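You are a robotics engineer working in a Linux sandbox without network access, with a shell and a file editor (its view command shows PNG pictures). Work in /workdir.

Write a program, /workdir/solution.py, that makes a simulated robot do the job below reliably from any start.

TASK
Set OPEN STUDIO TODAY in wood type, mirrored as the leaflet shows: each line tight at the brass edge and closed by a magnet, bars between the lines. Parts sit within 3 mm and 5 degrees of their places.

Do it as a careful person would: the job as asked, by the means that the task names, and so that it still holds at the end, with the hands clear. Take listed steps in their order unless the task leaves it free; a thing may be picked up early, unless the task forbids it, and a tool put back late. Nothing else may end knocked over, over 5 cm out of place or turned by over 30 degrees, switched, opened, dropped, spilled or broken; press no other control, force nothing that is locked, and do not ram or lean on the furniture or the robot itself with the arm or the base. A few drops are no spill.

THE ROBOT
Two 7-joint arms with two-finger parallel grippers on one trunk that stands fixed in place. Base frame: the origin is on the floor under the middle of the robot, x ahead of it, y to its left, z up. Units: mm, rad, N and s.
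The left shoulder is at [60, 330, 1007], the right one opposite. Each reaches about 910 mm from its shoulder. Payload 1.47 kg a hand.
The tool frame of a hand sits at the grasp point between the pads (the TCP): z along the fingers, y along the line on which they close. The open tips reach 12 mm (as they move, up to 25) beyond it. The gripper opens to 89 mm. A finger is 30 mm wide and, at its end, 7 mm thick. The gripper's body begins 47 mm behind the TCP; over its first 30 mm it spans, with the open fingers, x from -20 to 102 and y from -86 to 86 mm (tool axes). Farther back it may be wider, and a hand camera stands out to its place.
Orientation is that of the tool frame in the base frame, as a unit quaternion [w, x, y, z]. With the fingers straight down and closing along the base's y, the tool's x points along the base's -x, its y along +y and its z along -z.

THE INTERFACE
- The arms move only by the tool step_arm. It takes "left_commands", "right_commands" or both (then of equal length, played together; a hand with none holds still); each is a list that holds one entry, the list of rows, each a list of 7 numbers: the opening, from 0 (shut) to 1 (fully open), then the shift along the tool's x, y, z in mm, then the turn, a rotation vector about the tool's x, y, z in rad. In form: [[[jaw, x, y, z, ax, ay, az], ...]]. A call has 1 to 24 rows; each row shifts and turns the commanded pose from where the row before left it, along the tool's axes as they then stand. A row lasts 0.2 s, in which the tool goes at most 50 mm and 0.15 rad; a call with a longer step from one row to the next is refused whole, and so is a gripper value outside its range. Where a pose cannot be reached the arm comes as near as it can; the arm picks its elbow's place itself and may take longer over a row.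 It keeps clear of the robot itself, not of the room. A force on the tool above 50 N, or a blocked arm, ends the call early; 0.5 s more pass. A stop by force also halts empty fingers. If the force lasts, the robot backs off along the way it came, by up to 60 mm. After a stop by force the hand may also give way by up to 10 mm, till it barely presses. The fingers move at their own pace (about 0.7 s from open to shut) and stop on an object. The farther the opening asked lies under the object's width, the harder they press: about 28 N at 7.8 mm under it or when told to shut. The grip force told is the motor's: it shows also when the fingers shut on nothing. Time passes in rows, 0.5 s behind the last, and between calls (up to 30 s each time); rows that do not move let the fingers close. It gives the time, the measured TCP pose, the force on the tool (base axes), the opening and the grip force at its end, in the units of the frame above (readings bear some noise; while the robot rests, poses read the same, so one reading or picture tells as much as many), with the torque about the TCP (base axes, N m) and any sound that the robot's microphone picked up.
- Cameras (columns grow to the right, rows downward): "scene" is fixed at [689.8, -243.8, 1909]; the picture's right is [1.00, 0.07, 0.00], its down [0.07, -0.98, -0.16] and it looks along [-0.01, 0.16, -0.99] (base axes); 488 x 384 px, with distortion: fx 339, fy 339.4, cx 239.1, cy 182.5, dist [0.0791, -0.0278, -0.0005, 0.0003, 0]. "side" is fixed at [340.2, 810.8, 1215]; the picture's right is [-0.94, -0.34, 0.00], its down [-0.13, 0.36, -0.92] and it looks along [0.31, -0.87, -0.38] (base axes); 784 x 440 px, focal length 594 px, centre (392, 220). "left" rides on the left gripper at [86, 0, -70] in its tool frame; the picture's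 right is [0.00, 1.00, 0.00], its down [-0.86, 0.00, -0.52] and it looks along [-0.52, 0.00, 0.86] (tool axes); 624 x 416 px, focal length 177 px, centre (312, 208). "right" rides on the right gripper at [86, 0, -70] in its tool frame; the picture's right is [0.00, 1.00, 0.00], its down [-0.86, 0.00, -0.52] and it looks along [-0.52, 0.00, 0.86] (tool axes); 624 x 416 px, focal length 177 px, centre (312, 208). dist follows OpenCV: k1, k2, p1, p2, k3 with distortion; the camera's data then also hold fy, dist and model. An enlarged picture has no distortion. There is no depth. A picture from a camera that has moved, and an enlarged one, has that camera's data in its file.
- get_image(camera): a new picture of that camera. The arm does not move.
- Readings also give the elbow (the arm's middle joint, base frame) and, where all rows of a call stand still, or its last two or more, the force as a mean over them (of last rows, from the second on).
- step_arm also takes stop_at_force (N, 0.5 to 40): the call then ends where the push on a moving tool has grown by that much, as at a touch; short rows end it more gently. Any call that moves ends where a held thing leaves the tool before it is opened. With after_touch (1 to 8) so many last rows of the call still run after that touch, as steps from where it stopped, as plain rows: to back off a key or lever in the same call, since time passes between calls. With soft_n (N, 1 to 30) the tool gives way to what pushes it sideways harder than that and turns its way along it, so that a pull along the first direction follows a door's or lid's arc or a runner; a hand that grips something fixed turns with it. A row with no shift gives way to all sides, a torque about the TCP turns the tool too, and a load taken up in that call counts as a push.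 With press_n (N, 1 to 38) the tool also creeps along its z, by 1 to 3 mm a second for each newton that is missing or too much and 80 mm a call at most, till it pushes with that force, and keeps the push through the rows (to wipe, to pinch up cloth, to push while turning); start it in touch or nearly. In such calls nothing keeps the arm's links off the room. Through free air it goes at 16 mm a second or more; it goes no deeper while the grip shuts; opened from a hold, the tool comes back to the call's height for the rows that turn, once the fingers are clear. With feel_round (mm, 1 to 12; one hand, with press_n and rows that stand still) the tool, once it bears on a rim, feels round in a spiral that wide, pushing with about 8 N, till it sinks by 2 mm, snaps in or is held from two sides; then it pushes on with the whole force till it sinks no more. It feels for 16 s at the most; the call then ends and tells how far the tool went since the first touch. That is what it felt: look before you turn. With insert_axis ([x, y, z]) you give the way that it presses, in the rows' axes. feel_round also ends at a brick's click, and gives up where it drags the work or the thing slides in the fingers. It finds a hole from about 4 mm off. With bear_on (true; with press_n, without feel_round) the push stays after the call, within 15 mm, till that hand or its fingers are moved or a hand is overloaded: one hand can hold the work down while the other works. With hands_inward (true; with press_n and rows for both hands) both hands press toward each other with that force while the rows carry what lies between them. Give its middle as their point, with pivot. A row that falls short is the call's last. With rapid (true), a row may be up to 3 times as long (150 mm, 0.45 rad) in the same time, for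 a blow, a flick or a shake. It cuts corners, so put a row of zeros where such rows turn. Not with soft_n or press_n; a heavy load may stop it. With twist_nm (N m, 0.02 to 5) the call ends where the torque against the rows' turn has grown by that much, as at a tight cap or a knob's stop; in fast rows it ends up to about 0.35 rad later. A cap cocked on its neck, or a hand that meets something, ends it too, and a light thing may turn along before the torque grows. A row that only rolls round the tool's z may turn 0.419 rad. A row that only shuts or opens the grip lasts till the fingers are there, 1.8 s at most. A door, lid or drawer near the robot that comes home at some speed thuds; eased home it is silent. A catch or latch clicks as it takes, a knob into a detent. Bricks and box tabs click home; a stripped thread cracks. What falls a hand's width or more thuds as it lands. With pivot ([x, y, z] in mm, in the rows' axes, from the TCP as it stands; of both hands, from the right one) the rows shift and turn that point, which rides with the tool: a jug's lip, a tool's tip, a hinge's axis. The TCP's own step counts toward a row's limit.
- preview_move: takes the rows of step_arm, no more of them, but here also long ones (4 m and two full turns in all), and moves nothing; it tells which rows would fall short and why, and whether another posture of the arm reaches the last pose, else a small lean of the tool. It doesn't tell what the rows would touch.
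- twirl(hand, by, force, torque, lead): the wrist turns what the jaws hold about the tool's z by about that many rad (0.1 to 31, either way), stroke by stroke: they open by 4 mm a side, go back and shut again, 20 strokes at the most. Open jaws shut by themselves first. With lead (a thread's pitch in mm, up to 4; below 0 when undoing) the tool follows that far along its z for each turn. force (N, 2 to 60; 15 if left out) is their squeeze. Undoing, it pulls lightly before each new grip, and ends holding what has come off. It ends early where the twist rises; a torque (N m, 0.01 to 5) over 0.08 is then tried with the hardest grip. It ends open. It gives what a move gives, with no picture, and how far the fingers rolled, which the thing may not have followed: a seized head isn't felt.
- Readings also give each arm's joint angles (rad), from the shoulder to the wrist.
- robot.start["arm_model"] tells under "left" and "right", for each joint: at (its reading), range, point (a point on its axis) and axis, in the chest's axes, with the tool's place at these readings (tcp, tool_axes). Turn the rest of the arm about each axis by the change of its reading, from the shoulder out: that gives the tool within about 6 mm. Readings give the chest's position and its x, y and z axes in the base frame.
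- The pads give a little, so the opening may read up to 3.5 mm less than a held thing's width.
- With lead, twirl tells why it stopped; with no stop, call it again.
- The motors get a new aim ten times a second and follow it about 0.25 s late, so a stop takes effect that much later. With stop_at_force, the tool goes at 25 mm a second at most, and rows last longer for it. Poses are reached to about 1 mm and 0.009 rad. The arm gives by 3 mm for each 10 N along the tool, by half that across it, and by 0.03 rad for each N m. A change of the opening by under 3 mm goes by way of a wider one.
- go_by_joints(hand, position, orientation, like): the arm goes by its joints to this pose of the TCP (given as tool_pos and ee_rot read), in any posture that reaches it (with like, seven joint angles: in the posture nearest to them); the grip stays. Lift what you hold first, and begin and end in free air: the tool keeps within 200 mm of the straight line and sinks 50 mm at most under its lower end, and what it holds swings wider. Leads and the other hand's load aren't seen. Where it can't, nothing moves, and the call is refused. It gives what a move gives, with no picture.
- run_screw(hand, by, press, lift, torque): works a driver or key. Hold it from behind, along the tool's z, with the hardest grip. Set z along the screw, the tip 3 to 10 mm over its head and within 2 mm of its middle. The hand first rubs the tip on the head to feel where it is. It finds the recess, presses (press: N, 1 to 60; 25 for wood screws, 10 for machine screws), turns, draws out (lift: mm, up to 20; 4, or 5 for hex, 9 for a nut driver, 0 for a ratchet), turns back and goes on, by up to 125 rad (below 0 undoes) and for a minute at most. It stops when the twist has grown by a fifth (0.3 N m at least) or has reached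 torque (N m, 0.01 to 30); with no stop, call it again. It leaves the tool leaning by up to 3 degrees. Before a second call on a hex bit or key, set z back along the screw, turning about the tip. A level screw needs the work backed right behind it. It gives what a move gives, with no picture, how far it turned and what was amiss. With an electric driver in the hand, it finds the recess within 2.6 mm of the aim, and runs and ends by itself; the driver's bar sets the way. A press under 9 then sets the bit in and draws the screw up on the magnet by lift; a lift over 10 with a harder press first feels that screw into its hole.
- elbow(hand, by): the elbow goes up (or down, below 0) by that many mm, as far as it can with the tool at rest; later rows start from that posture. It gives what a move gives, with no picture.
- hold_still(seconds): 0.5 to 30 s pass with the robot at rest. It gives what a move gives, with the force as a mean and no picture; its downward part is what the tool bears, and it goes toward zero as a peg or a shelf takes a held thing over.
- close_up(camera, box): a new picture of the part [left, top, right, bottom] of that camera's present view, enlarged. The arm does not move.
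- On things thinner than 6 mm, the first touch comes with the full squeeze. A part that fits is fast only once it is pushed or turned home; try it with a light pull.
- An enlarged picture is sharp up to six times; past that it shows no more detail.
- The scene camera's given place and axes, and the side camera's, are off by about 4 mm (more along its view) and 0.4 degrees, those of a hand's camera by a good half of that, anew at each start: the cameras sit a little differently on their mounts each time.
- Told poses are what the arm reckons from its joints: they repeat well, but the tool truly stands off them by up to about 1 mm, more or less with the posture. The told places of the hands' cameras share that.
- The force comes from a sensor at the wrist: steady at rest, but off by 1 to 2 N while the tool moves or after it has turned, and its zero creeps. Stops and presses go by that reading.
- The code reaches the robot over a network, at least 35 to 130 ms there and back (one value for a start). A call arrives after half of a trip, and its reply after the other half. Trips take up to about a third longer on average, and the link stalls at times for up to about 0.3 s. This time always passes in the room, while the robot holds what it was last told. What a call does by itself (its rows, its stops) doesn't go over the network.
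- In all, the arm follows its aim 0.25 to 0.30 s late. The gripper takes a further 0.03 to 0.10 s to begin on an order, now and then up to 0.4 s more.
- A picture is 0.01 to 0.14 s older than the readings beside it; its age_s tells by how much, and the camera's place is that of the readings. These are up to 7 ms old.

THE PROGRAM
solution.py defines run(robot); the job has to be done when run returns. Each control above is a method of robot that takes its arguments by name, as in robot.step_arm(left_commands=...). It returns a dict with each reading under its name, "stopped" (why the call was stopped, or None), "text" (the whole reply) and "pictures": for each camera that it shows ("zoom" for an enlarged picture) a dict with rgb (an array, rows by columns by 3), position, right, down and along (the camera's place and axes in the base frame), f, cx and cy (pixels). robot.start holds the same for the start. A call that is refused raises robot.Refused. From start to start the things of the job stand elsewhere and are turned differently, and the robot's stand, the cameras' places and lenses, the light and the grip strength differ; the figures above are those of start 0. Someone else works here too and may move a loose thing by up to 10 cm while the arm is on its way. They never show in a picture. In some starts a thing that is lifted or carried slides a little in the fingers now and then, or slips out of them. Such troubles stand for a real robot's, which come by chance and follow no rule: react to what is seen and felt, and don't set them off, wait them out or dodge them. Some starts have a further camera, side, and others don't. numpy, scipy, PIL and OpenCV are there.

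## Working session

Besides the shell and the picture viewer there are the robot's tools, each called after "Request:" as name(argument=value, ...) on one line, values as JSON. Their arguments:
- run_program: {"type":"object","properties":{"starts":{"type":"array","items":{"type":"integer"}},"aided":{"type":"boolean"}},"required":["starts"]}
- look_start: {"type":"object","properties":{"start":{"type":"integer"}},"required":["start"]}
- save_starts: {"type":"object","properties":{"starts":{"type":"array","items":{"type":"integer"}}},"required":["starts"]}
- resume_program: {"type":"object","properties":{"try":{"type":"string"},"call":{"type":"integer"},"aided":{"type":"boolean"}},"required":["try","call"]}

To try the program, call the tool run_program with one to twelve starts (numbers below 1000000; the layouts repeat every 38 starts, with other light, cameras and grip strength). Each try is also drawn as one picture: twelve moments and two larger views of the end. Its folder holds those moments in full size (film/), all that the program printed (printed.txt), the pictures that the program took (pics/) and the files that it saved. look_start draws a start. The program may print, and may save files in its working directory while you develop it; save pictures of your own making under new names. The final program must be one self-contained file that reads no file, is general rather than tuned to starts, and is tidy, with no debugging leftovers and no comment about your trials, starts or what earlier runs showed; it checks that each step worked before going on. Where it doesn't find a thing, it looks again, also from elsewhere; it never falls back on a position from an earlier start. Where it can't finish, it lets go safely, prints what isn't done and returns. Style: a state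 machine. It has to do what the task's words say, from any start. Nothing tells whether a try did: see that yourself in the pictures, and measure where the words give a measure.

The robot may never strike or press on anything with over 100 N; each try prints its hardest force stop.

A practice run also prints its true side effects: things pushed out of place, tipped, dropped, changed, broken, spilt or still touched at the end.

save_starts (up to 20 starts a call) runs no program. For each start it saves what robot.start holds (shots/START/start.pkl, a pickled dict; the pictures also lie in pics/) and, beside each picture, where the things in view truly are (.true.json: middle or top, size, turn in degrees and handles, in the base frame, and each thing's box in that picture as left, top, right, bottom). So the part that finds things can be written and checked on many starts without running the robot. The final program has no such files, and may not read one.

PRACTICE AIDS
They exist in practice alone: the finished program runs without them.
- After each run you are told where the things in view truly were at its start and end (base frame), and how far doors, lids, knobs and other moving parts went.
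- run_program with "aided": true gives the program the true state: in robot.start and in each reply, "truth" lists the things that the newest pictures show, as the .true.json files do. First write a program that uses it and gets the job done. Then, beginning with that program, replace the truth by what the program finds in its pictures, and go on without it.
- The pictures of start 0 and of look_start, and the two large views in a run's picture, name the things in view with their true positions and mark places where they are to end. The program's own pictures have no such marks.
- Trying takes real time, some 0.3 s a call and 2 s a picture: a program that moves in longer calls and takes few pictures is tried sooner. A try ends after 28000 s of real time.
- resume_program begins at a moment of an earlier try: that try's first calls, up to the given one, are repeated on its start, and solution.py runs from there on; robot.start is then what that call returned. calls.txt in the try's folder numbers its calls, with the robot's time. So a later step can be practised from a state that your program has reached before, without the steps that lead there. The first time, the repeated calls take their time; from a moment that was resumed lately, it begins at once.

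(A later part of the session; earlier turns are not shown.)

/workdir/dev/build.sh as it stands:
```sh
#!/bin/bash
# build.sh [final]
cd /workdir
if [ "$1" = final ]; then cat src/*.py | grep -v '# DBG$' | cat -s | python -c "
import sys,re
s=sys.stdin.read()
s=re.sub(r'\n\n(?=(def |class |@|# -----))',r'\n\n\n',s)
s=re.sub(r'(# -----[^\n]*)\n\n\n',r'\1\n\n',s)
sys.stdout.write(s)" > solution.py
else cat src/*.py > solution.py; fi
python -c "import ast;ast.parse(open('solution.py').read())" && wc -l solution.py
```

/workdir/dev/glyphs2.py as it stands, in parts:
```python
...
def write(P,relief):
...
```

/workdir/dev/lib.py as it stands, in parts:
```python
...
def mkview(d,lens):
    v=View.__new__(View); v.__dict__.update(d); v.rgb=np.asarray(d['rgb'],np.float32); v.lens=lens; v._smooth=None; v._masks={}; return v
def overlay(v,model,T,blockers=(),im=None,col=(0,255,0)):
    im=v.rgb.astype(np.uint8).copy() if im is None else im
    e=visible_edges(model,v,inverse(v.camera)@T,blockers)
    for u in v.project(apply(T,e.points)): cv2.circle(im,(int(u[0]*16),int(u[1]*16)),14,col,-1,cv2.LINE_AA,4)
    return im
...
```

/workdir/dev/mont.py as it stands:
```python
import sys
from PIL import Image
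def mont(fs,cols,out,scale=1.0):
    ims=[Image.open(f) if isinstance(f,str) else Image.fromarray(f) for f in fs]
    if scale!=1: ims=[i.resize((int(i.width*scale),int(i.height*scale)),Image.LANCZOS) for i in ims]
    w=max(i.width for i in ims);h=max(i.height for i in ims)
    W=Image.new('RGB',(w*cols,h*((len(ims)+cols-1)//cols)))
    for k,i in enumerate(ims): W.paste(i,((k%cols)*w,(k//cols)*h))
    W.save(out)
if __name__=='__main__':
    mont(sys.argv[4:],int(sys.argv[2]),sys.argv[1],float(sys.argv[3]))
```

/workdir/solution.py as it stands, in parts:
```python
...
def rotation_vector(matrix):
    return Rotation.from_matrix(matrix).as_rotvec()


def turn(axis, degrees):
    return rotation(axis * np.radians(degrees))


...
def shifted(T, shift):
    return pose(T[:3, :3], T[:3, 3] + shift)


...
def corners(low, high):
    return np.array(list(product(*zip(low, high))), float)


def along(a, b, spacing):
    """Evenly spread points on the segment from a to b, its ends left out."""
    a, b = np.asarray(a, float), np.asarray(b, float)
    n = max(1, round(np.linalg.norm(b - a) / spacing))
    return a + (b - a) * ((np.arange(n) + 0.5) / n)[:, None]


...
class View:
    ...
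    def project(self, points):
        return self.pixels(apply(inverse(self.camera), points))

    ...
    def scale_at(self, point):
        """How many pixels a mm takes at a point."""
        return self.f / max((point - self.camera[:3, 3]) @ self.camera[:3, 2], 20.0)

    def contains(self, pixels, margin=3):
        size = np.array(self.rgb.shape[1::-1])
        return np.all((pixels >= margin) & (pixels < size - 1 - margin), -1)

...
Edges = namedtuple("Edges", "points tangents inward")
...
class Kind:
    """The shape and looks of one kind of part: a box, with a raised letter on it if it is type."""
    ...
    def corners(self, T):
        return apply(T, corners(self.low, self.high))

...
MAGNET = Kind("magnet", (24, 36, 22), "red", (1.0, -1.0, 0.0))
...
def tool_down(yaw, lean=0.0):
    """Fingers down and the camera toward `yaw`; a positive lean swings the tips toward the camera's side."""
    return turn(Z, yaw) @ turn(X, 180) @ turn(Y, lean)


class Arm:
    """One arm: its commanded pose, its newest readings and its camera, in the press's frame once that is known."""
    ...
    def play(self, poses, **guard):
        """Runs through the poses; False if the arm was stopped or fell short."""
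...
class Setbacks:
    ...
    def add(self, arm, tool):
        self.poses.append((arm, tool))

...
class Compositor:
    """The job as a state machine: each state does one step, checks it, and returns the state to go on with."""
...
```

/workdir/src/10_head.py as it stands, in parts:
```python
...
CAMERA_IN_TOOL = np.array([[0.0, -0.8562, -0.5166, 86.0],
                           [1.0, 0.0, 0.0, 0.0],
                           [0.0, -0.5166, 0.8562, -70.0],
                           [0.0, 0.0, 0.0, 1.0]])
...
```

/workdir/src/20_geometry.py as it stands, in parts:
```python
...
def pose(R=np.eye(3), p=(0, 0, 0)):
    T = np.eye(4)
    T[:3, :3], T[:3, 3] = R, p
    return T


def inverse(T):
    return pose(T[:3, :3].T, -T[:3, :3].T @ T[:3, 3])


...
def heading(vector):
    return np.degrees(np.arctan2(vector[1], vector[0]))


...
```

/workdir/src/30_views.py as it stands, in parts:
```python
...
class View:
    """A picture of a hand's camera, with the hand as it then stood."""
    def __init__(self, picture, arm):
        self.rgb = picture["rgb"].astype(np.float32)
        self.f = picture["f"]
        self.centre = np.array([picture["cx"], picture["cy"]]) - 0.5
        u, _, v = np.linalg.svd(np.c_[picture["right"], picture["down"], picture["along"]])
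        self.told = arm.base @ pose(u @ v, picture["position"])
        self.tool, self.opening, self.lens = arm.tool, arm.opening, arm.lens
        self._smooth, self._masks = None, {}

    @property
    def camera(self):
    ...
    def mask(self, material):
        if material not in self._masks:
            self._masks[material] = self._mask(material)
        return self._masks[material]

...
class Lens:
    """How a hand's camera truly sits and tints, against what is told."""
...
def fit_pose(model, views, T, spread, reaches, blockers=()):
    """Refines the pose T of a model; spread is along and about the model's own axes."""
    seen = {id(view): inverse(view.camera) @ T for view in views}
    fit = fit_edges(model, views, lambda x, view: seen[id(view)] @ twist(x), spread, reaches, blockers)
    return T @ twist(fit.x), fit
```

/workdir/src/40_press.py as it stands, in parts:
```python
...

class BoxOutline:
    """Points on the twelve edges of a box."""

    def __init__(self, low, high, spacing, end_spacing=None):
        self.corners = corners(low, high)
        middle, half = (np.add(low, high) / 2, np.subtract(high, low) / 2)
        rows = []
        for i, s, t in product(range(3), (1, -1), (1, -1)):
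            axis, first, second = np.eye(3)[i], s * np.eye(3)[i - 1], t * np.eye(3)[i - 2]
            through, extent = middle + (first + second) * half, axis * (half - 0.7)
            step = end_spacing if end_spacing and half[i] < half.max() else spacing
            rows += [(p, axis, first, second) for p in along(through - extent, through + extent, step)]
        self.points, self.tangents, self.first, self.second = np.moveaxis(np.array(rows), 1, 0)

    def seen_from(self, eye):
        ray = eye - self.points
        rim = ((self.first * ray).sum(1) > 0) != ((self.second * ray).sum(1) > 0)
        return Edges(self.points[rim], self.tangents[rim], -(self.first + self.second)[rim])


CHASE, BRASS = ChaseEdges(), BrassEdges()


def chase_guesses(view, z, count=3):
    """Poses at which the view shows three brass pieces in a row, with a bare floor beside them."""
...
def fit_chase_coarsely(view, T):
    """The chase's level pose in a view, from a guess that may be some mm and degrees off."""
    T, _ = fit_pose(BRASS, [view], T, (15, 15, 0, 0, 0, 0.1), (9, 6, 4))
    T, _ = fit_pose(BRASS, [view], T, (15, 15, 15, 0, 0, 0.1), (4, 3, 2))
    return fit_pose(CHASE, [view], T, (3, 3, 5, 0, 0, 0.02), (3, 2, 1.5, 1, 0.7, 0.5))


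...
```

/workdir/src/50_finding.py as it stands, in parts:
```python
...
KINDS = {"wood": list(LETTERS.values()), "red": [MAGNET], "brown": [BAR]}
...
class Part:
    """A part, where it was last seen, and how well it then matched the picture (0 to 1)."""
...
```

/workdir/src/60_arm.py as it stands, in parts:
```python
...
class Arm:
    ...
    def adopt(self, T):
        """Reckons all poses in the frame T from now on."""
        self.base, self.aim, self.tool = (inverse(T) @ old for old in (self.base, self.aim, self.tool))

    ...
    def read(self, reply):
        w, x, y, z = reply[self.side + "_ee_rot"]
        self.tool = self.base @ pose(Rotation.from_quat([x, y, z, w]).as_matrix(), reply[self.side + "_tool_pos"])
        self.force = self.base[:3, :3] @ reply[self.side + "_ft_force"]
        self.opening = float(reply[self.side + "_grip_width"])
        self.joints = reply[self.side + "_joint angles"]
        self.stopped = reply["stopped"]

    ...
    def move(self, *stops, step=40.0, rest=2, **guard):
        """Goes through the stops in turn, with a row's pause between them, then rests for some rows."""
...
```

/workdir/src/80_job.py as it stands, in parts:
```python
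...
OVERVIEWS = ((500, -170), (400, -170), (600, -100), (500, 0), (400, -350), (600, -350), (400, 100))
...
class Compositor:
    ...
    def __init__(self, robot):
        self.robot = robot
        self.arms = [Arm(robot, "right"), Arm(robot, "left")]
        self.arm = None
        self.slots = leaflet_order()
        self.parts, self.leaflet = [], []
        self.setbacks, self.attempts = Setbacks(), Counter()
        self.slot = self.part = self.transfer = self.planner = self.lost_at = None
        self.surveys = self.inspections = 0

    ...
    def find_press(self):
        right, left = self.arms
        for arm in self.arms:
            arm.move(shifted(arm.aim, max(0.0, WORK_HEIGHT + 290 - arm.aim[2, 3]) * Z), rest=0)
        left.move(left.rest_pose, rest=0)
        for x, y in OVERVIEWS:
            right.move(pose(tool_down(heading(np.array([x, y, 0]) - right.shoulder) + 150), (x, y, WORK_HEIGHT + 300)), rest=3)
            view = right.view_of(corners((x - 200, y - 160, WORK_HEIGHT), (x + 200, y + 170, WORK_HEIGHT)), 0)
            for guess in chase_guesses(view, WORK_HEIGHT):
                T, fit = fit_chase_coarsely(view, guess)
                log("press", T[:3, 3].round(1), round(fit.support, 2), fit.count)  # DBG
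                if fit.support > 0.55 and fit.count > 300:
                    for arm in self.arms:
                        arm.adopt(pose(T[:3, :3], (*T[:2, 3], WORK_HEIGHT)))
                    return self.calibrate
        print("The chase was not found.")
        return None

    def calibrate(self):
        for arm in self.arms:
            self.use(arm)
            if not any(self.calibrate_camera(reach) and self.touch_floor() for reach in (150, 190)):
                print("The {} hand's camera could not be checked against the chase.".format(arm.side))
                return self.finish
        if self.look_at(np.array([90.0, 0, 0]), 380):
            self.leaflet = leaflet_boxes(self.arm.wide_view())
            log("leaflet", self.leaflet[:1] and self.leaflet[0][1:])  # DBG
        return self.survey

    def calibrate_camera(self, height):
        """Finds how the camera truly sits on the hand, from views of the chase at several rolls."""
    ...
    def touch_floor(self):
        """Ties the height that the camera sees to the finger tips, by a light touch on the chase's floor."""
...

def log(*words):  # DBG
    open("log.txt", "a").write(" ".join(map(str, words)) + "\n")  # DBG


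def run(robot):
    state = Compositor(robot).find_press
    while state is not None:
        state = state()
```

```bash
cd /workdir && cat runs/011_start8/log.txt; cut -c1-200 runs/011_start8/calls.txt | sed -n 12,30p
```

```text
press [ 539.9 -112.8  726.8] 0.49 756
press [ 531.3 -302.5  755.5] 0.34 710
press [ 603.1 -113.2  732.5] 0.3 756
press [ 545.9 -111.7  739.4] 0.59 665
lens right [ 3.7 -1.  -0.7] [-2.1 -4.6  7. ] [ 0.8  4.5 -0.4] 0.37 [0.99 0.99 1.02]
lens right [-0.9 -0.6 -2.2] [-4.1  0.5 10.7] [ 0.6 -1.  -1. ] 0.35 [0.99 0.99 1.03]
12 26.6 s step_arm
13 26.7 s close_up
14 30.8 s step_arm
15 30.9 s close_up
16 32.8 s step_arm
17 32.9 s close_up
18 38.7 s step_arm
19 43.0 s step_arm
20 43.1 s close_up
21 47.2 s step_arm
22 47.3 s close_up
23 51.4 s step_arm
24 51.5 s close_up
25 55.6 s step_arm
26 55.7 s close_up
27 57.6 s step_arm
28 57.7 s close_up
29 61.3 s step_arm
```

```bash
cd /workdir && ls runs/011_start8/pics/*zoom.png | head -4 && python dev/mont.py pics/a.png 2 1 $(ls runs/011_start8/pics/*zoom.png | head -4); cat $(ls runs/011_start8/pics/*zoom.json | head -1)
```

```text
runs/011_start8/pics/006_zoom.png
runs/011_start8/pics/009_zoom.png
runs/011_start8/pics/011_zoom.png
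runs/011_start8/pics/014_zoom.png
{"position": [415.8, -155.2, 1133.0], "right": [0.1739, 0.9847, 0.0005], "down": [0.8414, -0.1488, 0.5195], "along": [0.5116, -0.0899, -0.8545], "f": 312.4, "cx": 336.7, "cy": 366.6, "age_s": 0.027}
```

View /workdir/pics/a.png

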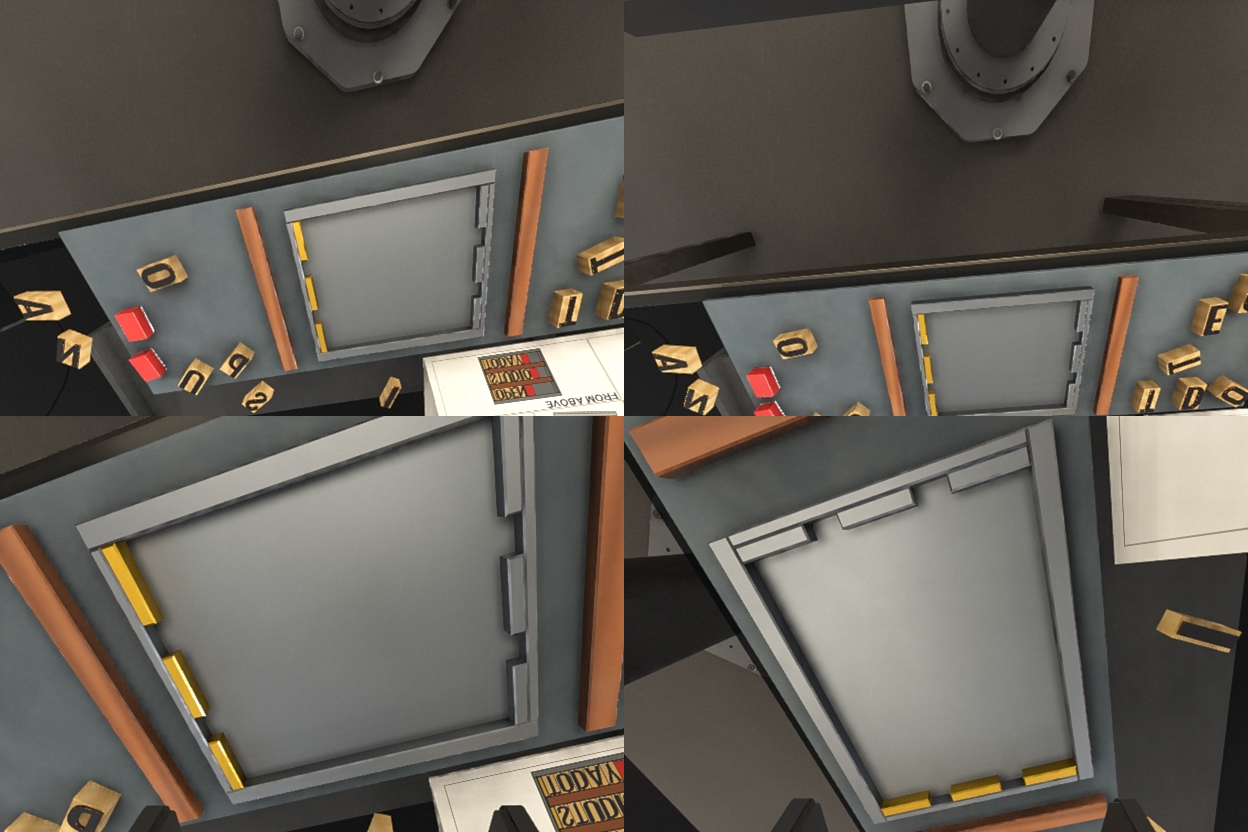

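```bash
cd /workdir && cat >> dev/lib.py <<'E'
import json
def picview(path,opening=89,lens=None,base=np.eye(4)):
    j=json.load(open(path.replace('.png','.json'))); j['rgb']=cv2.imread(path)[...,::-1]
    class A: pass
    a=A(); a.base=base; a.opening=opening; a.lens=lens or Lens(); a.tool=np.eye(4)
    v=View.__new__(View); v.rgb=j['rgb'].astype(np.float32); v.f=j['f']; v.centre=np.array([j['cx'],j['cy']])-.5
    u,_,w=np.linalg.svd(np.c_[j['right'],j['down'],j['along']]); v.told=base@pose(u@w,j['position'])
    v.tool=v.told@inverse(CAMERA_IN_TOOL); v.opening=opening; v.lens=a.lens; v._smooth=None; v._masks={}
    return v
def runviews(run):
    """views of a debug run: list of (call number, view, parts)"""
    run=glob.glob(f'/workdir/runs/{run:03d}_*')[0] if isinstance(run,int) else run
    fs=sorted((f for f in glob.glob(run+'/pics/*.png') if not os.path.basename(f).startswith('000')),key=lambda f:int(os.path.basename(f).split('_')[0]))
    out={}
    with open(run+'/views.pkl','rb') as f:
        for path in fs:
            try: m=pickle.load(f)
            except EOFError: break
            out[int(os.path.basename(path).split('_')[0])]=(path,m)
    return out
ALLK={k.name:k for ks in KINDS.values() for k in ks}
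def getview(R,n):
    path,m=R[n]; L=Lens(); L.offset,L.gain=m['offset'],m['gain']
    v=mkview(dict(rgb=cv2.imread(path)[...,::-1],f=m['f'],centre=m['centre'],told=m['told'],tool=m['tool'],opening=m['opening']),L)
    return v,[Part(ALLK[k],T,1) for k,T in m['parts']]
E
python - <<'E'
s=open('/workdir/src/30_views.py').read()
s=s.replace('''        self._smooth, self._masks = None, {}
''','''        self._smooth, self._masks = None, {}
        __import__("pickle").dump(dict(f=self.f, centre=self.centre, told=self.told, tool=self.tool, opening=self.opening, offset=self.lens.offset, gain=self.lens.gain, parts=[(p.kind.name, p.T) for p in JOB[0].parts]), open("views.pkl", "ab"))  # DBG
''')
open('/workdir/src/30_views.py','w').write(s)
s=open('/workdir/src/80_job.py').read()
s=s.replace('''        self.robot = robot
''','''        JOB[:] = [self]  # DBG
''')
s=s.replace('''def log(*words):  # DBG
    open("log.txt", "a").write(" ".join(map(str, words)) + "\\n")  # DBG
''','''JOB, CALLS = [], [0]  # DBG
def log(*words):  # DBG
    open("log.txt", "a").write("%d " % CALLS[0] + " ".join(map(str, words)) + "\\n")  # DBG
class Counted:  # DBG
    def __init__(self, robot): self.robot, self.start = robot, robot.start  # DBG
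    def __getattr__(self, name): CALLS[0] += 1; return getattr(self.robot, name)  # DBG
''')
s=s.replace('''def run(robot):
''','''def run(robot):
    robot = Counted(robot); np.set_printoptions(suppress=True)  # DBG
''')
open('/workdir/src/80_job.py','w').write(s)
E
cat > dev/t1.py <<'E'
exec(open('dev/lib.py').read())
ims=[]
for f in ('runs/011_start8/pics/006_zoom.png','runs/011_start8/pics/009_zoom.png','runs/009_start10/pics/007_zoom.png'):
    v=picview(f)
    T=chase_guesses(v,762)[0]; print(T[:3,3],heading(T[:3,0]))
    im=overlay(v,BRASS,T,col=(255,0,0))
    T,fit=fit_pose(BRASS,[v],T,(15,15,0,0,0,.1),(9,6,4)); print('  ',T[:3,3],heading(T[:3,0]),fit.support)
    im=overlay(v,BRASS,T,im=im); ims.append(im[100:,200:560])
    for z in (0,5):
        T2,fit=fit_pose(CHASE,[v],T,(3,3,z,0,0,.03),(4,3,2,1.5,1,.7,.5)); print('  ',z,T2[:3,3],heading(T2[:3,0]),fit.support)
mont(ims,3,'pics/a.png',1.4)
E
python dev/t1.py
```

```text
[ 527.816 -109.372  762.   ] 0.0
   [ 527.937 -109.323  762.   ] -0.16091349671478025 0.8571428571428571
   0 [ 526.506 -108.917  762.   ] -0.05749735012234124 0.6838624338624338
   5 [ 525.873 -108.736  767.489] -0.04334584876461235 0.8531746031746031
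[ 526.957 -108.676  762.   ] 0.0
   [ 529.307 -109.296  762.   ] -0.27970110759637484 0.9929577464788732
   0 [ 527.099 -109.098  762.   ] -0.057599535985539636 0.7421289355322339
   5 [ 525.137 -109.002  767.586] 0.032575432386047605 0.7864823348694316
[525.156 -56.907 762.   ] 0.0
   [527.193 -55.115 762.   ] -0.025221833665258906 0.959731543624161
   0 [528.733 -55.775 762.   ] -0.19852958214229088 0.6643258426966292
   5 [526.304 -54.873 766.877] -0.06991075991034137 0.6137640449438202
```

```bash
cd /workdir && python - <<'E'
s=open('src/40_press.py').read()
s=s.replace('''    T, _ = fit_pose(BRASS, [view], T, (15, 15, 15, 0, 0, 0.1), (4, 3, 2))
    return fit_pose(CHASE, [view], T, (3, 3, 5, 0, 0, 0.02), (3, 2, 1.5, 1, 0.7, 0.5))
''','''    T, _ = fit_pose(CHASE, [view], T, (3, 3, 6, 0, 0, 0.03), (4, 3, 2, 1.5))
    return fit_pose(CHASE, [view], T, (3, 3, 6, 0, 0, 0.02), (2, 1.5, 1, 0.7, 0.5))
''')
open('src/40_press.py','w').write(s)
s=open('src/80_job.py').read()
s=s.replace('''        right, left = self.arms
        for arm in self.arms:
            arm.move(''','''        """Looks for the chase from above, from one place after another."""
        right, left = self.arms
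        self.arm = None
        for arm in self.arms:
            arm.adopt(arm.base)
            arm.lens = Lens()
            arm.move(''')
s=s.replace("for x, y in OVERVIEWS:","for x, y in self.overviews:")
s=s.replace("        self.arm = None\n        self.slots","        self.arm = None\n        self.overviews = iter(OVERVIEWS)\n        self.slots")
s=s.replace('''            if not any(self.calibrate_camera(reach) and self.touch_floor() for reach in (150, 190)):
                print("The {} hand's camera could not be checked against the chase.".format(arm.side))
                return self.finish
''','''            if not any(self.calibrate_camera(height) for height in (150, 180)) or not self.touch_floor():
                return self.find_press
''')
s=s.replace('''        print("The chase was not found.")
        return None''','''        print("The chase was not found, and nothing is set.")
        return None''')
open('src/80_job.py','w').write(s)
E
dev/build.sh
```

```text
1746 solution.py
```

Request:
run_program(starts=[8])

```text
start 8: the program ran to its end; ended at 494 s after 353 calls; force stops 0; side effects: none; picture: runs/012_start8/film.png
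truly, at the start (base frame, mm): spacing bar middle [527.0, -252.0, 764.0], turned 0.0 degrees; spacing bar middle [527.0, 42.0, 764.0], turned 0.0 degrees; letter o block middle [458.0, 186.0, 770.0], turned -93.0 degrees; letter p block middle [600.0, -319.0, 770.0], turned 39.0 degrees; letter e block middle [484.0, 147.0, 770.0], turned -87.0 degrees; letter n block middle [549.0, -531.0, 762.0], turned -128.0 degrees; red block magnet middle [525.0, 331.0, 761.0], turned 62.0 degrees; letter s block middle [668.0, -314.0, 762.0], turned 34.0 degrees; letter t block middle [599.0, 98.0, 770.0], turned -90.0 degrees; letter u block middle [615.0, -384.0, 770.0], turned -137.0 degrees; letter d block middle [464.0, 317.0, 762.0], turned 37.0 degrees; letter i block middle [695.0, -122.0, 762.0], turned -120.0 degrees; letter o block middle [600.0, 213.0, 770.0], turned -32.0 degrees; red block magnet middle [585.0, -438.0, 769.0], turned 99.0 degrees; letter t block middle [542.0, 128.0, 770.0], turned -160.0 degrees; letter o block middle [475.0, -364.0, 770.0], turned 8.0 degrees
truly, at the end (base frame, mm): spacing bar middle [556.0, -104.0, 768.0], turned -90.0 degrees; spacing bar middle [527.0, 42.0, 764.0], turned 0.0 degrees; letter o block middle [458.0, 186.0, 770.0], turned -93.0 degrees; letter p block middle [600.0, -319.0, 770.0], turned 39.0 degrees; letter e block middle [484.0, 147.0, 770.0], turned -87.0 degrees; letter n block middle [549.0, -531.0, 762.0], turned -128.0 degrees; red block magnet middle [525.0, 331.0, 761.0], turned 62.0 degrees; letter s block middle [668.0, -314.0, 762.0], turned 34.0 degrees; letter t block middle [599.0, 98.0, 770.0], turned -90.0 degrees; letter u block middle [615.0, -384.0, 770.0], turned -137.0 degrees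; letter d block middle [464.0, 317.0, 762.0], turned 37.0 degrees; letter i block middle [695.0, -122.0, 762.0], turned -120.0 degrees; letter o block middle [600.0, 213.0, 770.0], turned -32.0 degrees; red block magnet middle [585.0, -438.0, 769.0], turned 99.0 degrees; letter t block middle [542.0, 128.0, 770.0], turned -160.0 degrees; letter o block middle [475.0, -364.0, 770.0], turned 8.0 degrees
Not set: a bar, the O of OPEN, the P of OPEN, the E of OPEN, the N of OPEN, the magnet of OPEN, the S of STUDIO, the T of STUDIO, the U of STUDIO, the D of STUDIO, the I of STUDIO, the O of STUDIO, the magnet of STUDIO, the T of TODAY, the O of TODAY, the D of TODAY, the A of TODAY, the Y of TODAY, the magnet of TODAY.
```

```bash
cd /workdir; head -100 runs/012_start8/log.txt | cut -c1-190
```

```text
5 press [ 526.  -108.8  767.4] 0.83 756
15 lens right [1.5 0.2 2.9] [1.6 3.9 4.3] [1.9 3.4 0.9] 0.79 [0.99 0.99 1.02]
18 touch True -0.5 [0.4 0.3 0. ] 29.5
31 lens left [0.7 0.2 0.7] [ 1.5  4.3 -5.3] [0.8 4.3 1.5] 0.76 [0.96 0.99 1.04]
34 touch True -1.09 [0.3 0.1 0.7] 29.5
38 leaflet ((np.float64(118.0), np.float64(30.0), -12.0), (np.float64(130.0), np.float64(468.0), 3.0))
42   found bar at (1, 147) 0.84 z 11.3 yaw -84 [-0.94  0.04  0.33]
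43   found O at (-68, 291) 0.94 z 6.2 yaw 87 [0.01 0.01 1.  ]
44   found T at (74, 204) 0.96 z 7.7 yaw -90 [-0.19 -0.    0.98]
45   found D at (74, 262) 0.94 z 7.5 yaw -90 [-0.  0.  1.]
46   found Y at (3, 351) 0.81 z 7.5 yaw -22 [ 0. -0.  1.]
47   found T at (17, 233) 0.88 z 7.5 yaw -160 [ 0. -0.  1.]
48   found E at (-41, 251) 0.89 z 7.5 yaw -87 [-0. -0.  1.]
51   found magnet at (-0, 437) 1.0 z -5.0 yaw 62 [-0.02  0.1   0.99]
52   found O at (76, 318) 0.96 z 7.5 yaw 148 [-0.  0.  1.]
53   found D at (-59, 422) 0.82 z -0.5 yaw 36 [ 0. -0.  1.]
57   found bar at (0, -147) 0.91 z -2.4 yaw 90 [0.02 0.02 1.  ]
58   found magnet at (57, -337) 0.95 z 0.0 yaw 99 [-0.16  0.01  0.99]
59   found magnet at (-3, -326) 0.92 z -1.9 yaw 90 [-0.14  0.02  0.99]
60   found I at (167, -17) 0.99 z -0.5 yaw 61 [0. 0. 1.]
61   found S at (141, -209) 0.98 z -0.5 yaw 33 [-0.  0.  1.]
62   found U at (88, -279) 0.98 z 7.5 yaw -137 [-0. -0.  1.]
63   found P at (73, -214) 1.0 z 7.5 yaw 39 [0. 0. 1.]
64   found O at (-51, -259) 0.97 z 7.5 yaw 8 [-0. -0.  1.]
67   found A at (-39, -426) 0.91 z -0.5 yaw -10 [0. 0. 1.]
68   found N at (23, -425) 0.96 z -0.5 yaw 52 [ 0. -0.  1.]
68 survey: ['A', 'D', 'D', 'E', 'I', 'N', 'O', 'O', 'O', 'P', 'S', 'T', 'T', 'U', 'Y', 'bar', 'bar', 'magnet', 'magnet', 'magnet']
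68 a bar <- bar at (0, -147) right cost 1.0 gap 7.0 to [29.  0.  6.] lean 2
70   hover 1.0 [-0.6 -0.1  2.4] 1.6 z -0.0
73   shut 18.1 of 18.0 [0.8 0.8 1.5] [-0.1  0.1 -0.4]
76   anchor [ 0.14  0.24 -0.45] -0.02 0.89 615
77   in hand 0.89 [ 0.49  5.85 -2.15] [-0.57  0.52  0.1 ]
79   above [0.62 0.4  1.16] [-0.08  0.04  0.1 ] None
80   lowered [0.92 0.5  9.16] drop 0.3 [ 0.5 -0.6  0.5] True
82   anchor [ 0.16  0.28 -0.15] 0.04 0.91 588
83   in hand 0.67 [ 0.08 -0.01 -0.49] [-1.49  0.05 -0.06]
85   above [ 1.06  0.53 -0.2 ] [ 0.06 -0.07  0.01] None
86   lowered [1.76 0.33 9.  ] drop 0.3 [-0.   0.1  0.3] True
88   anchor [ 0.03 -0.14  0.11] -0.03 0.9 586
89   in hand 0.73 [-0.23  2.91  0.17] [-0.97 -0.9  -0.06]
91   above [1.06 0.86 0.  ] [ 0.14 -0.24 -0.  ] None
92   lowered [ 1.26 -0.13  2.7 ] drop 0.3 [-1.3  0.9  5.5] False
96   check 0.99 [0.74 0.06 4.2 ] 3.8 False
96 a bar <- bar at (30, 0) right cost 0.0 gap 7.0 to [29.  0.  6.] lean 4
99   hover 0.84 [-0.4 -8.8  0.5] 0.4 z 10.7
102   shut 18.1 of 18.0 [ 1.  -0.1  0.5] [ 0.1  0.1 -0.1]
105   anchor [-0.48 -0.66 -0.23] 0.06 0.9 576
106   in hand 0.84 [-0.18 -0.51 -0.12] [ 0.09 -0.61 -0.37]
108   above [ 1.42 -0.07  0.16] [ 0.01 -0.37 -0.11] None
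109   lowered [ 0.52 -0.47  9.46] drop 0.3 [-0.3 -0.2  0.1] True
111   anchor [ 0.12  0.01 -0.12] -0.01 0.89 590
112   in hand 0.85 [ 0.11 -0.09 -0.2 ] [-0.16 -0.31  0.07]
114   above [ 1.09  0.3  -0.12] [ 0.17 -0.03 -0.04] None
115   lowered [ 1.49  0.4  10.28] drop 0.3 [-0.5 -0.2  0.8] True
117   anchor [ 0.08 -0.01  0.08] 0.01 0.88 585
118   in hand 0.79 [0.29 0.27 0.17] [-0.15 -0.91  0.1 ]
120   above [ 0.36  0.23 -0.52] [-0.07 -0.05 -0.11] None
121   lowered [0.46 0.53 0.88] drop 0.3 [ 0.4  0.4 -0.2] False
125   check 1.0 [-0.33  2.02 -0.  ] 0.2 False
125 a bar <- bar at (29, 2) right cost 0.0 gap 7.0 to [29.  0.  6.] lean 0
127   hover 1.0 [0.1 1.1 0. ] 0.0 z 6.0
130   shut 18.1 of 18.0 [ 0.1 -0.1 -0.4] [-0.6  0.1  0.5]
133   anchor [-0.02  0.13 -0.04] -0.01 0.91 587
134   in hand 0.85 [ 0.12 -3.87 -1.47] [-0.19 -0.04 -0.06]
136   above [ 0.75 -0.05 -0.01] [ 0.05 -0.12  0.03] None
137   lowered [ 1.15 -0.05  9.39] drop 0.3 [-0.3 -0.5  0.2] True
139   anchor [-0.06  0.12  0.05] 0.02 0.91 570
140   in hand 0.85 [-0.23 -1.05  0.02] [ 0.19 -0.32 -0.12]
142   above [ 0.56  0.09 -0.12] [ 0.08 -0.12 -0.11] None
143   lowered [0.76 0.09 9.98] drop 0.3 [-0.3 -0.2  0.7] True
145   anchor [ 0.13 -0.06 -0.16] -0.02 0.91 581
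146   in hand 0.69 [ 0.12  0.89 -0.13] [ 0.01  0.07 -0.08]
148   above [ 0.68 -0.36 -0.19] [ 0.09 -0.05 -0.17] None
149   lowered [ 0.98 -0.56  8.91] drop 0.3 [-0.4 -0.   1. ] True
151   anchor [-0.01 -0.09  0.1 ] 0.0 0.91 584
152   in hand 0.84 [0.1  1.91 0.4 ] [-0.26 -0.25  0.01]
154   above [ 0.58  0.34 -0.31] [-0.01 -0.31 -0.33] None
155   lowered [ 0.58  0.14 10.69] drop 0.3 [ 0.1 -0.4  0.4] True
157   anchor [-0.09 -0.02 -0.08] -0.01 0.9 588
158   in hand 0.83 [-0.14 -0.61 -0.1 ] [-0.06  0.05  0.01]
160   above [ 0.25 -0.02 -0.53] [-0.23  0.07  0.17] None
161   lowered [0.65 0.08 0.17] drop 0.3 [-0.1 -0.6 -0.3] False
165   check 1.0 [-0.28  1.44 -0.  ] 0.0 True
167   nothing brown [  1. 147.  11.]
167   nothing brown [  1. 147.  11.]
170   found bar at (4, 148) 0.85 z 5.1 yaw 91 [-0.99  0.    0.14]
171   found T at (15, 234) 0.97 z 7.5 yaw -160 [-0. -0.  1.]
172   found T at (72, 204) 0.92 z 7.5 yaw -90 [-0.  0.  1.]
173   found I at (168, -17) 0.99 z -0.5 yaw 60 [-0.  0.  1.]
177   found magnet at (-0, 432) 0.75 z 3.4 yaw -84 [ 0.96 -0.13  0.24]
178   found O at (-67, 291) 0.94 z 7.5 yaw 87 [0. 0. 1.]
179   found D at (74, 262) 0.98 z 7.5 yaw -90 [ 0. -0.  1.]
180   found O at (75, 318) 0.92 z 7.5 yaw 148 [0. 0. 1.]
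181   found Y at (3, 352) 0.88 z 7.5 yaw -22 [ 0. -0.  1.]
182   found E at (-41, 252) 0.92 z 7.5 yaw -87 [0. 0. 1.]
183   found D at (-61, 422) 0.9 z -0.5 yaw 37 [-0.  0.  1.]
189   found magnet at (58, -334) 1.0 z 5.0 yaw 99 [-0.16 -0.    0.99]
190   found magnet at (-1, -323) 0.98 z 1.2 yaw 90 [-0.11 -0.01  0.99]
191   found N at (22, -425) 0.94 z -0.5 yaw 52 [0. 0. 1.]
192   found S at (141, -208) 0.99 z -0.5 yaw 33 [-0.  0.  1.]
```

```bash
cd /workdir && cat > dev/t1.py <<'E'
exec(open('dev/lib.py').read())
R=runviews(12)
ims=[]
for n,k in ((42,'brown'),(57,'brown'),(77,'brown'),(51,'red'),(58,'red'),(189,'red')):
    v,parts=getview(R,n); im=v.rgb.astype(np.uint8).copy()
    m=v.mask(k).astype(np.uint8); c,_=cv2.findContours(m,cv2.RETR_LIST,cv2.CHAIN_APPROX_NONE)
    if k=='brown': cv2.drawContours(im,c,-1,(0,255,0),1)
    ims.append(im)
mont(ims,3,'pics/a.png',0.85)
E
python dev/t1.py
```

```text
Traceback (most recent call last):
  File "/workdir/dev/t1.py", line 5, in <module>
    v,parts=getview(R,n); im=v.rgb.astype(np.uint8).copy()
            ~~~~~~~^^^^^
  File "<string>", line 46, in getview
KeyError: 42
```

View /workdir/pics/a.png

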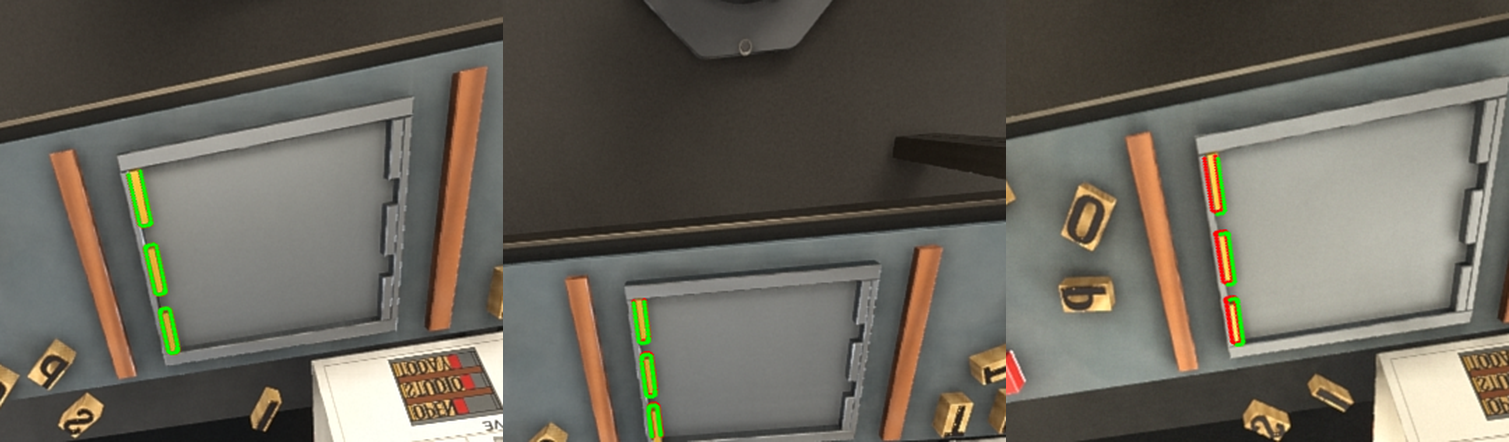

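```bash
cd /workdir && sed -i "s/out\[int(os.path.basename(path).split('_')\[0\])\]/out[int(os.path.basename(path).split('_')[0])-1]/" dev/lib.py && python dev/t1.py
```

```text
Traceback (most recent call last):
  File "/workdir/dev/t1.py", line 5, in <module>
    v,parts=getview(R,n); im=v.rgb.astype(np.uint8).copy()
            ~~~~~~~^^^^^
  File "<string>", line 46, in getview
KeyError: 42
```

View /workdir/pics/a.png

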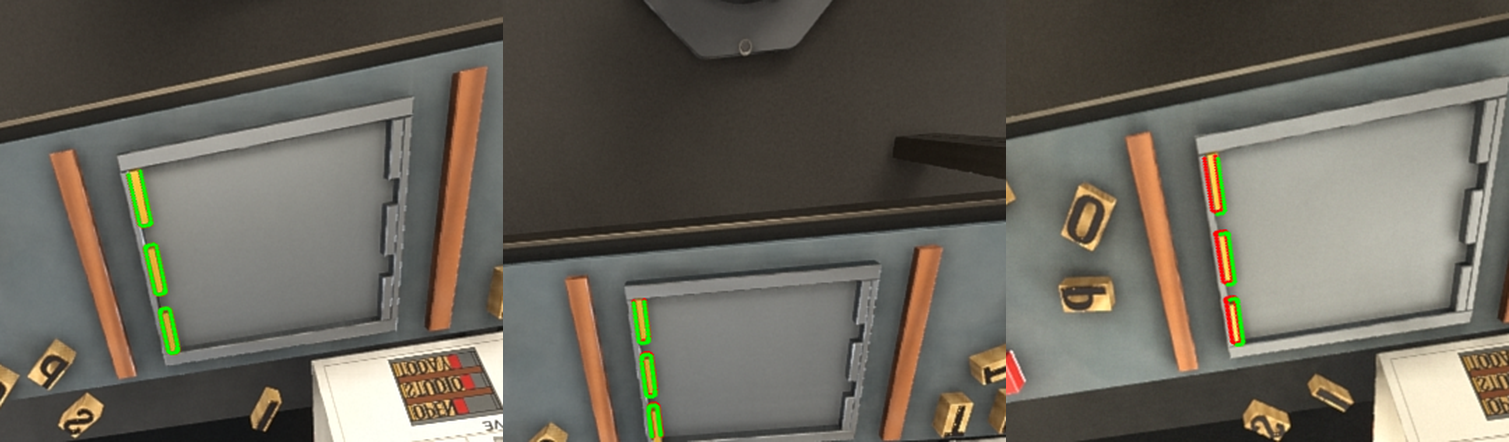

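```bash
cd /workdir && ls runs/012_start8/pics/*.png | sed 's/.*\///' | tr '\n' ' '; echo; sed -n 1,12p runs/012_start8/calls.txt; sed -n 38,46p runs/012_start8/calls.txt; ls -la runs/012_start8/
```

```text
000_left.png 000_right.png 000_scene.png 000_side.png 006_zoom.png 009_zoom.png 011_zoom.png 014_zoom.png 016_zoom.png 019_zoom.png 030_zoom.png 033_zoom.png 035_zoom.png 038_zoom.png 040_zoom.png 050_right.png 054_left.png 055_zoom.png 056_zoom.png 057_zoom.png 058_zoom.png 059_zoom.png 060_zoom.png 062_zoom.png 065_left.png 066_zoom.png 067_zoom.png 068_zoom.png 072_right.png 073_zoom.png 074_zoom.png 075_zoom.png 076_zoom.png 077_zoom.png 078_zoom.png 079_zoom.png 081_zoom.png 083_right.png 084_zoom.png 085_zoom.png 088_zoom.png 095_zoom.png 096_zoom.png 102_zoom.png 103_zoom.png 108_zoom.png 109_zoom.png 118_zoom.png 122_zoom.png 128_zoom.png 129_zoom.png 135_zoom.png 136_zoom.png 142_zoom.png 143_zoom.png 151_zoom.png 153_zoom.png 160_zoom.png 161_zoom.png 166_zoom.png 167_zoom.png 173_zoom.png 174_zoom.png 179_zoom.png 180_zoom.png 186_zoom.png 187_zoom.png 195_zoom.png 197_zoom.png 199_right.png 200_zoom.png 201_zoom.png 202_zoom.png 203_zoom.png 207_left.png 208_zoom.png 209_zoom.png 210_zoom.png 211_zoom.png 212_zoom.png 213_zoom.png 214_zoom.png 216_left.png 220_right.png 221_zoom.png 222_zoom.png 223_zoom.png 224_zoom.png 225_zoom.png 226_zoom.png 227_zoom.png 229_right.png 232_zoom.png 234_right.png 235_zoom.png 236_zoom.png 237_zoom.png 238_zoom.png 239_zoom.png 240_zoom.png 241_zoom.png 242_zoom.png 243_zoom.png 247_left.png 248_zoom.png 249_zoom.png 250_zoom.png 251_zoom.png 252_zoom.png 253_zoom.png 255_left.png 256_zoom.png 260_right.png 261_zoom.png 262_zoom.png 263_zoom.png 264_zoom.png 266_right.png 267_zoom.png 268_zoom.png 270_zoom.png 272_right.png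 273_zoom.png 274_zoom.png 275_zoom.png 276_zoom.png 277_zoom.png 278_zoom.png 279_zoom.png 280_zoom.png 281_zoom.png 283_zoom.png 286_left.png 287_zoom.png 288_zoom.png 289_zoom.png 290_zoom.png 291_zoom.png 294_left.png 295_zoom.png 296_zoom.png 299_right.png 300_zoom.png 301_zoom.png 302_zoom.png 303_zoom.png 305_right.png 307_zoom.png 310_right.png 311_zoom.png 312_zoom.png 313_zoom.png 314_zoom.png 315_zoom.png 316_zoom.png 317_zoom.png 318_zoom.png 319_zoom.png 320_zoom.png 321_zoom.png 322_zoom.png 323_zoom.png 326_left.png 327_zoom.png 328_zoom.png 329_zoom.png 330_zoom.png 333_left.png 334_zoom.png 335_zoom.png 336_zoom.png 339_right.png 340_zoom.png 341_zoom.png 343_right.png 345_zoom.png 348_right.png 349_zoom.png 350_zoom.png 351_zoom.png 352_zoom.png 353_zoom.png 354_zoom.png 355_zoom.png 356_zoom.png 357_zoom.png 358_zoom.png 359_zoom.png 360_zoom.png 361_zoom.png 362_zoom.png 365_left.png 366_zoom.png 368_zoom.png 369_zoom.png 370_zoom.png 371_zoom.png 372_zoom.png 374_left.png 375_zoom.png 376_zoom.png 379_right.png 380_zoom.png 381_zoom.png 383_right.png 385_zoom.png 388_right.png 389_zoom.png 390_zoom.png 391_zoom.png 392_zoom.png 394_zoom.png 
1 1.1 s step_arm
2 6.5 s step_arm
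3 9.4 s step_arm
4 11.1 s step_arm
5 11.2 s close_up
6 14.8 s step_arm
7 14.9 s close_up
8 19.0 s step_arm
9 19.1 s close_up
10 23.2 s step_arm
11 23.3 s close_up
12 27.4 s step_arm
38 86.5 s get_image
39 90.5 s step_arm
40 94.6 s step_arm
41 94.7 s get_image
42 94.9 s close_up
43 95.3 s close_up
44 96.0 s close_up
45 96.7 s close_up
46 97.4 s close_up
total 2124
drwxr-xr-x  4 agent agent    4096 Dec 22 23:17 .
drwxr-xr-x 12 agent agent    4096 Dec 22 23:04 ..
-rw-r--r--  1 agent agent    7287 Jan  1  1970 calls.txt
drwxr-xr-x  2 agent agent    4096 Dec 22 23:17 film
-rw-r--r--  1 agent agent 1441685 Jan  1  1970 film.png
-rw-r--r--  1 agent agent   12872 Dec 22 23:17 log.txt
drwxr-xr-x  2 agent agent   20480 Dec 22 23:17 pics
-rw-r--r--  1 agent agent     321 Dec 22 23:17 printed.txt
-rw-r--r--  1 agent agent   85068 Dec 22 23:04 solution.py
-rw-r--r--  1 agent agent  583253 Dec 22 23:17 views.pkl
```

```bash
cd /workdir && python - <<'E'
s=open('dev/lib.py').read()
s=s.replace("        for path in fs:\n","        nums=[int(l.split()[0]) for l in open(run+'/calls.txt') if l.split()[-1] in('close_up','get_image')]\n        for num,path in zip(nums[-len(fs):],fs):\n")
s=s.replace("out[int(os.path.basename(path).split('_')[0])-1]","out[num]")
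open('dev/lib.py','w').write(s)
E
rm pics/a.png; python dev/t1.py
```

```text
(no output)
```

View /workdir/pics/a.png

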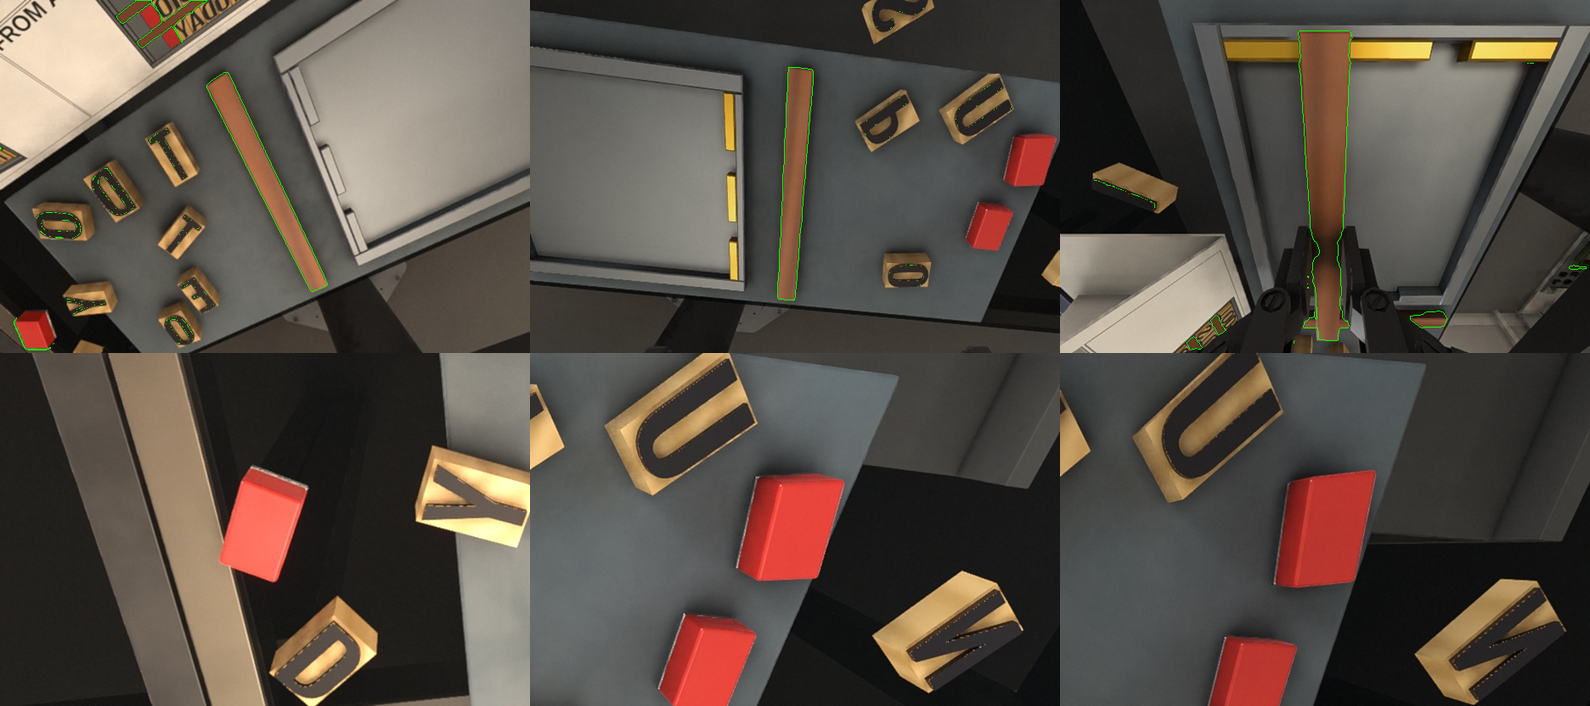

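```bash
cd /workdir && python - <<'E'
s=open('src/40_press.py').read()
a=s.index('class BoxOutline:'); b=s.index('CHASE, BRASS =')
s=s[:a]+'''class BoxOutline:
    """Points on the twelve edges of a box, which may be rounded."""

    def __init__(self, low, high, spacing, end_spacing=None, rounding=0.0):
        self.corners, self.rounding = corners(low, high), rounding
        middle, half = (np.add(low, high) / 2, np.subtract(high, low) / 2)
        rows = []
        for i, s, t in product(range(3), (1, -1), (1, -1)):
            axis, first, second = np.eye(3)[i], s * np.eye(3)[i - 1], t * np.eye(3)[i - 2]
            through, extent = middle + (first + second) * half, axis * (half - 0.7 - rounding)
            step = end_spacing if end_spacing and half[i] < half.max() else spacing
            rows += [(p, axis, first, second) for p in along(through - extent, through + extent, step)]
        self.points, self.tangents, self.first, self.second = np.moveaxis(np.array(rows), 1, 0)

    def seen_from(self, eye):
        ray = eye - self.points
        rim = ((self.first * ray).sum(1) > 0) != ((self.second * ray).sum(1) > 0)
        inward, outward = -(self.first + self.second)[rim], np.cross(self.tangents[rim], ray[rim])
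        outward /= -np.linalg.norm(outward, axis=1, keepdims=True) * np.sign((outward * inward).sum(1, keepdims=True))
        return Edges(self.points[rim] + self.rounding * (inward + outward), self.tangents[rim], inward)


'''+s[b:]
open('src/40_press.py','w').write(s)
E
cat > dev/t1.py <<'E'
exec(open('dev/lib.py').read())
R=runviews(12)
truth=[((525,331,761),62),((585,-438,769),99)]
data=[]
for n in R:
    if 'zoom' not in R[n][0] or n<42: continue
    v,parts=getview(R,n)
    for p,yaw in truth:
        T=pose(turn(Z,yaw),np.array(p)-[527,-105,762])
        if v.contains(v.project(MAGNET.corners(T)),8).all() and v.scale_at(T[:3,3])>2.2: data.append((v,T,n))
print(len(data),[d[2] for d in data]); data=data[:12]
for foot in (1,2,3,4):
  for r in (0,1,2,3):
    K=Kind('magnet',(24,36,22),'red',(1,-1,0)); K.body_low[2]=-11+foot; K.body=BoxOutline(K.body_low,K.body_high,1.3,rounding=r)
    S=[];D=[]
    for v,T,n in data:
        T1,f=fit_pose(K,[v],T,(3,3,.03,0,0,.1),(3,2,1.5,1,.7)); 
        T2,f2=fit_pose(K,[v],T1,(5,5,5,.1,.1,.1),(1.5,1,.7,.5)); S.append(f.support); D.append((T2[2,3]-T[2,3],np.degrees(np.arccos(min(1,T2[2,2])))))
    print(foot,r,np.mean(S).round(2),np.mean(D,0).round(2),np.std(D,0).round(2))
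E
python dev/t1.py
cat > dev/probe.py <<'E'

def run(robot):
    np.set_printoptions(suppress=True,precision=2)
    A,L=Arm(robot,'right'),Arm(robot,'left'); JOB.append(Compositor(robot))
    def e(tag,W): print(tag,(A.tool-W)[:3,3].round(2),np.degrees(rotation_vector(A.tool[:3,:3]@W[:3,:3].T)).round(2))
    L.move(L.rest_pose)
    for p,yaw in (((550,-110,850),-90),((690,-160,850),90),((400,-60,850),90)):
        W=pose(tool_down(yaw),p)
        A.move(shifted(W,(-80,-150,20)),shifted(W,20*Z),rest=3); e('arrive',shifted(W,20*Z))
        A.move(W,step=5,rest=2); e('down',W)
        for k in range(2): A.play([A.aim]*3); e(' wait',W)
        for k in range(3):
            A.move(W@inverse(A.tool)@A.aim,rest=2); e(' corr',W)
        for k in range(1,5):
            A.move(shifted(A.aim,-4*Z),step=1.2,rest=0,stop_at_force=9); e(' feel',shifted(W,-4*k*Z))
        W=shifted(W,-16*Z)
        for k in range(1,5):
            A.move(shifted(A.aim,-.3*X),rest=1); e(' -x.3',W)
        for k in range(1,3):
            A.move(shifted(A.aim,-3*Y),step=1.2,rest=0,stop_at_force=9); e(' -y3',shifted(W,-3*k*Y))
E
cat src/*.py dev/probe.py > solution.py
```

```text
30 [46, 51, 58, 62, 177, 181, 183, 189, 194, 214, 217, 219, 222, 226, 228, 233, 251, 253, 255, 258, 263, 265, 274, 289, 292, 296, 302, 310, 326, 335]
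1 0 0.55 [-4.8   2.07] [2.11 1.44]
1 1 0.66 [-1.57  4.36] [2.02 3.18]
1 2 0.75 [-1.57  7.6 ] [2.93 1.84]
1 3 0.86 [0.93 4.52] [2.59 1.85]
2 0 0.58 [-6.32  2.67] [3.86 2.4 ]
2 1 0.59 [-4.97  5.62] [2.93 1.72]
2 2 0.98 [-1.01  3.76] [1.94 1.46]
2 3 0.87 [3.29 2.67] [1.01 1.28]
3 0 0.58 [-7.53  3.55] [2.94 1.89]
3 1 0.91 [-3.26  2.07] [1.63 0.95]
3 2 0.98 [1.39 0.8 ] [0.68 0.43]
3 3 0.55 [6.71 2.1 ] [1.96 1.53]
4 0 0.62 [-6.11  1.98] [1.96 1.51]
4 1 1.0 [-1.18  0.82] [0.88 0.34]
4 2 0.85 [4.1  2.31] [1.36 1.93]
4 3 0.54 [8.58 2.53] [3.43 1.36]
```

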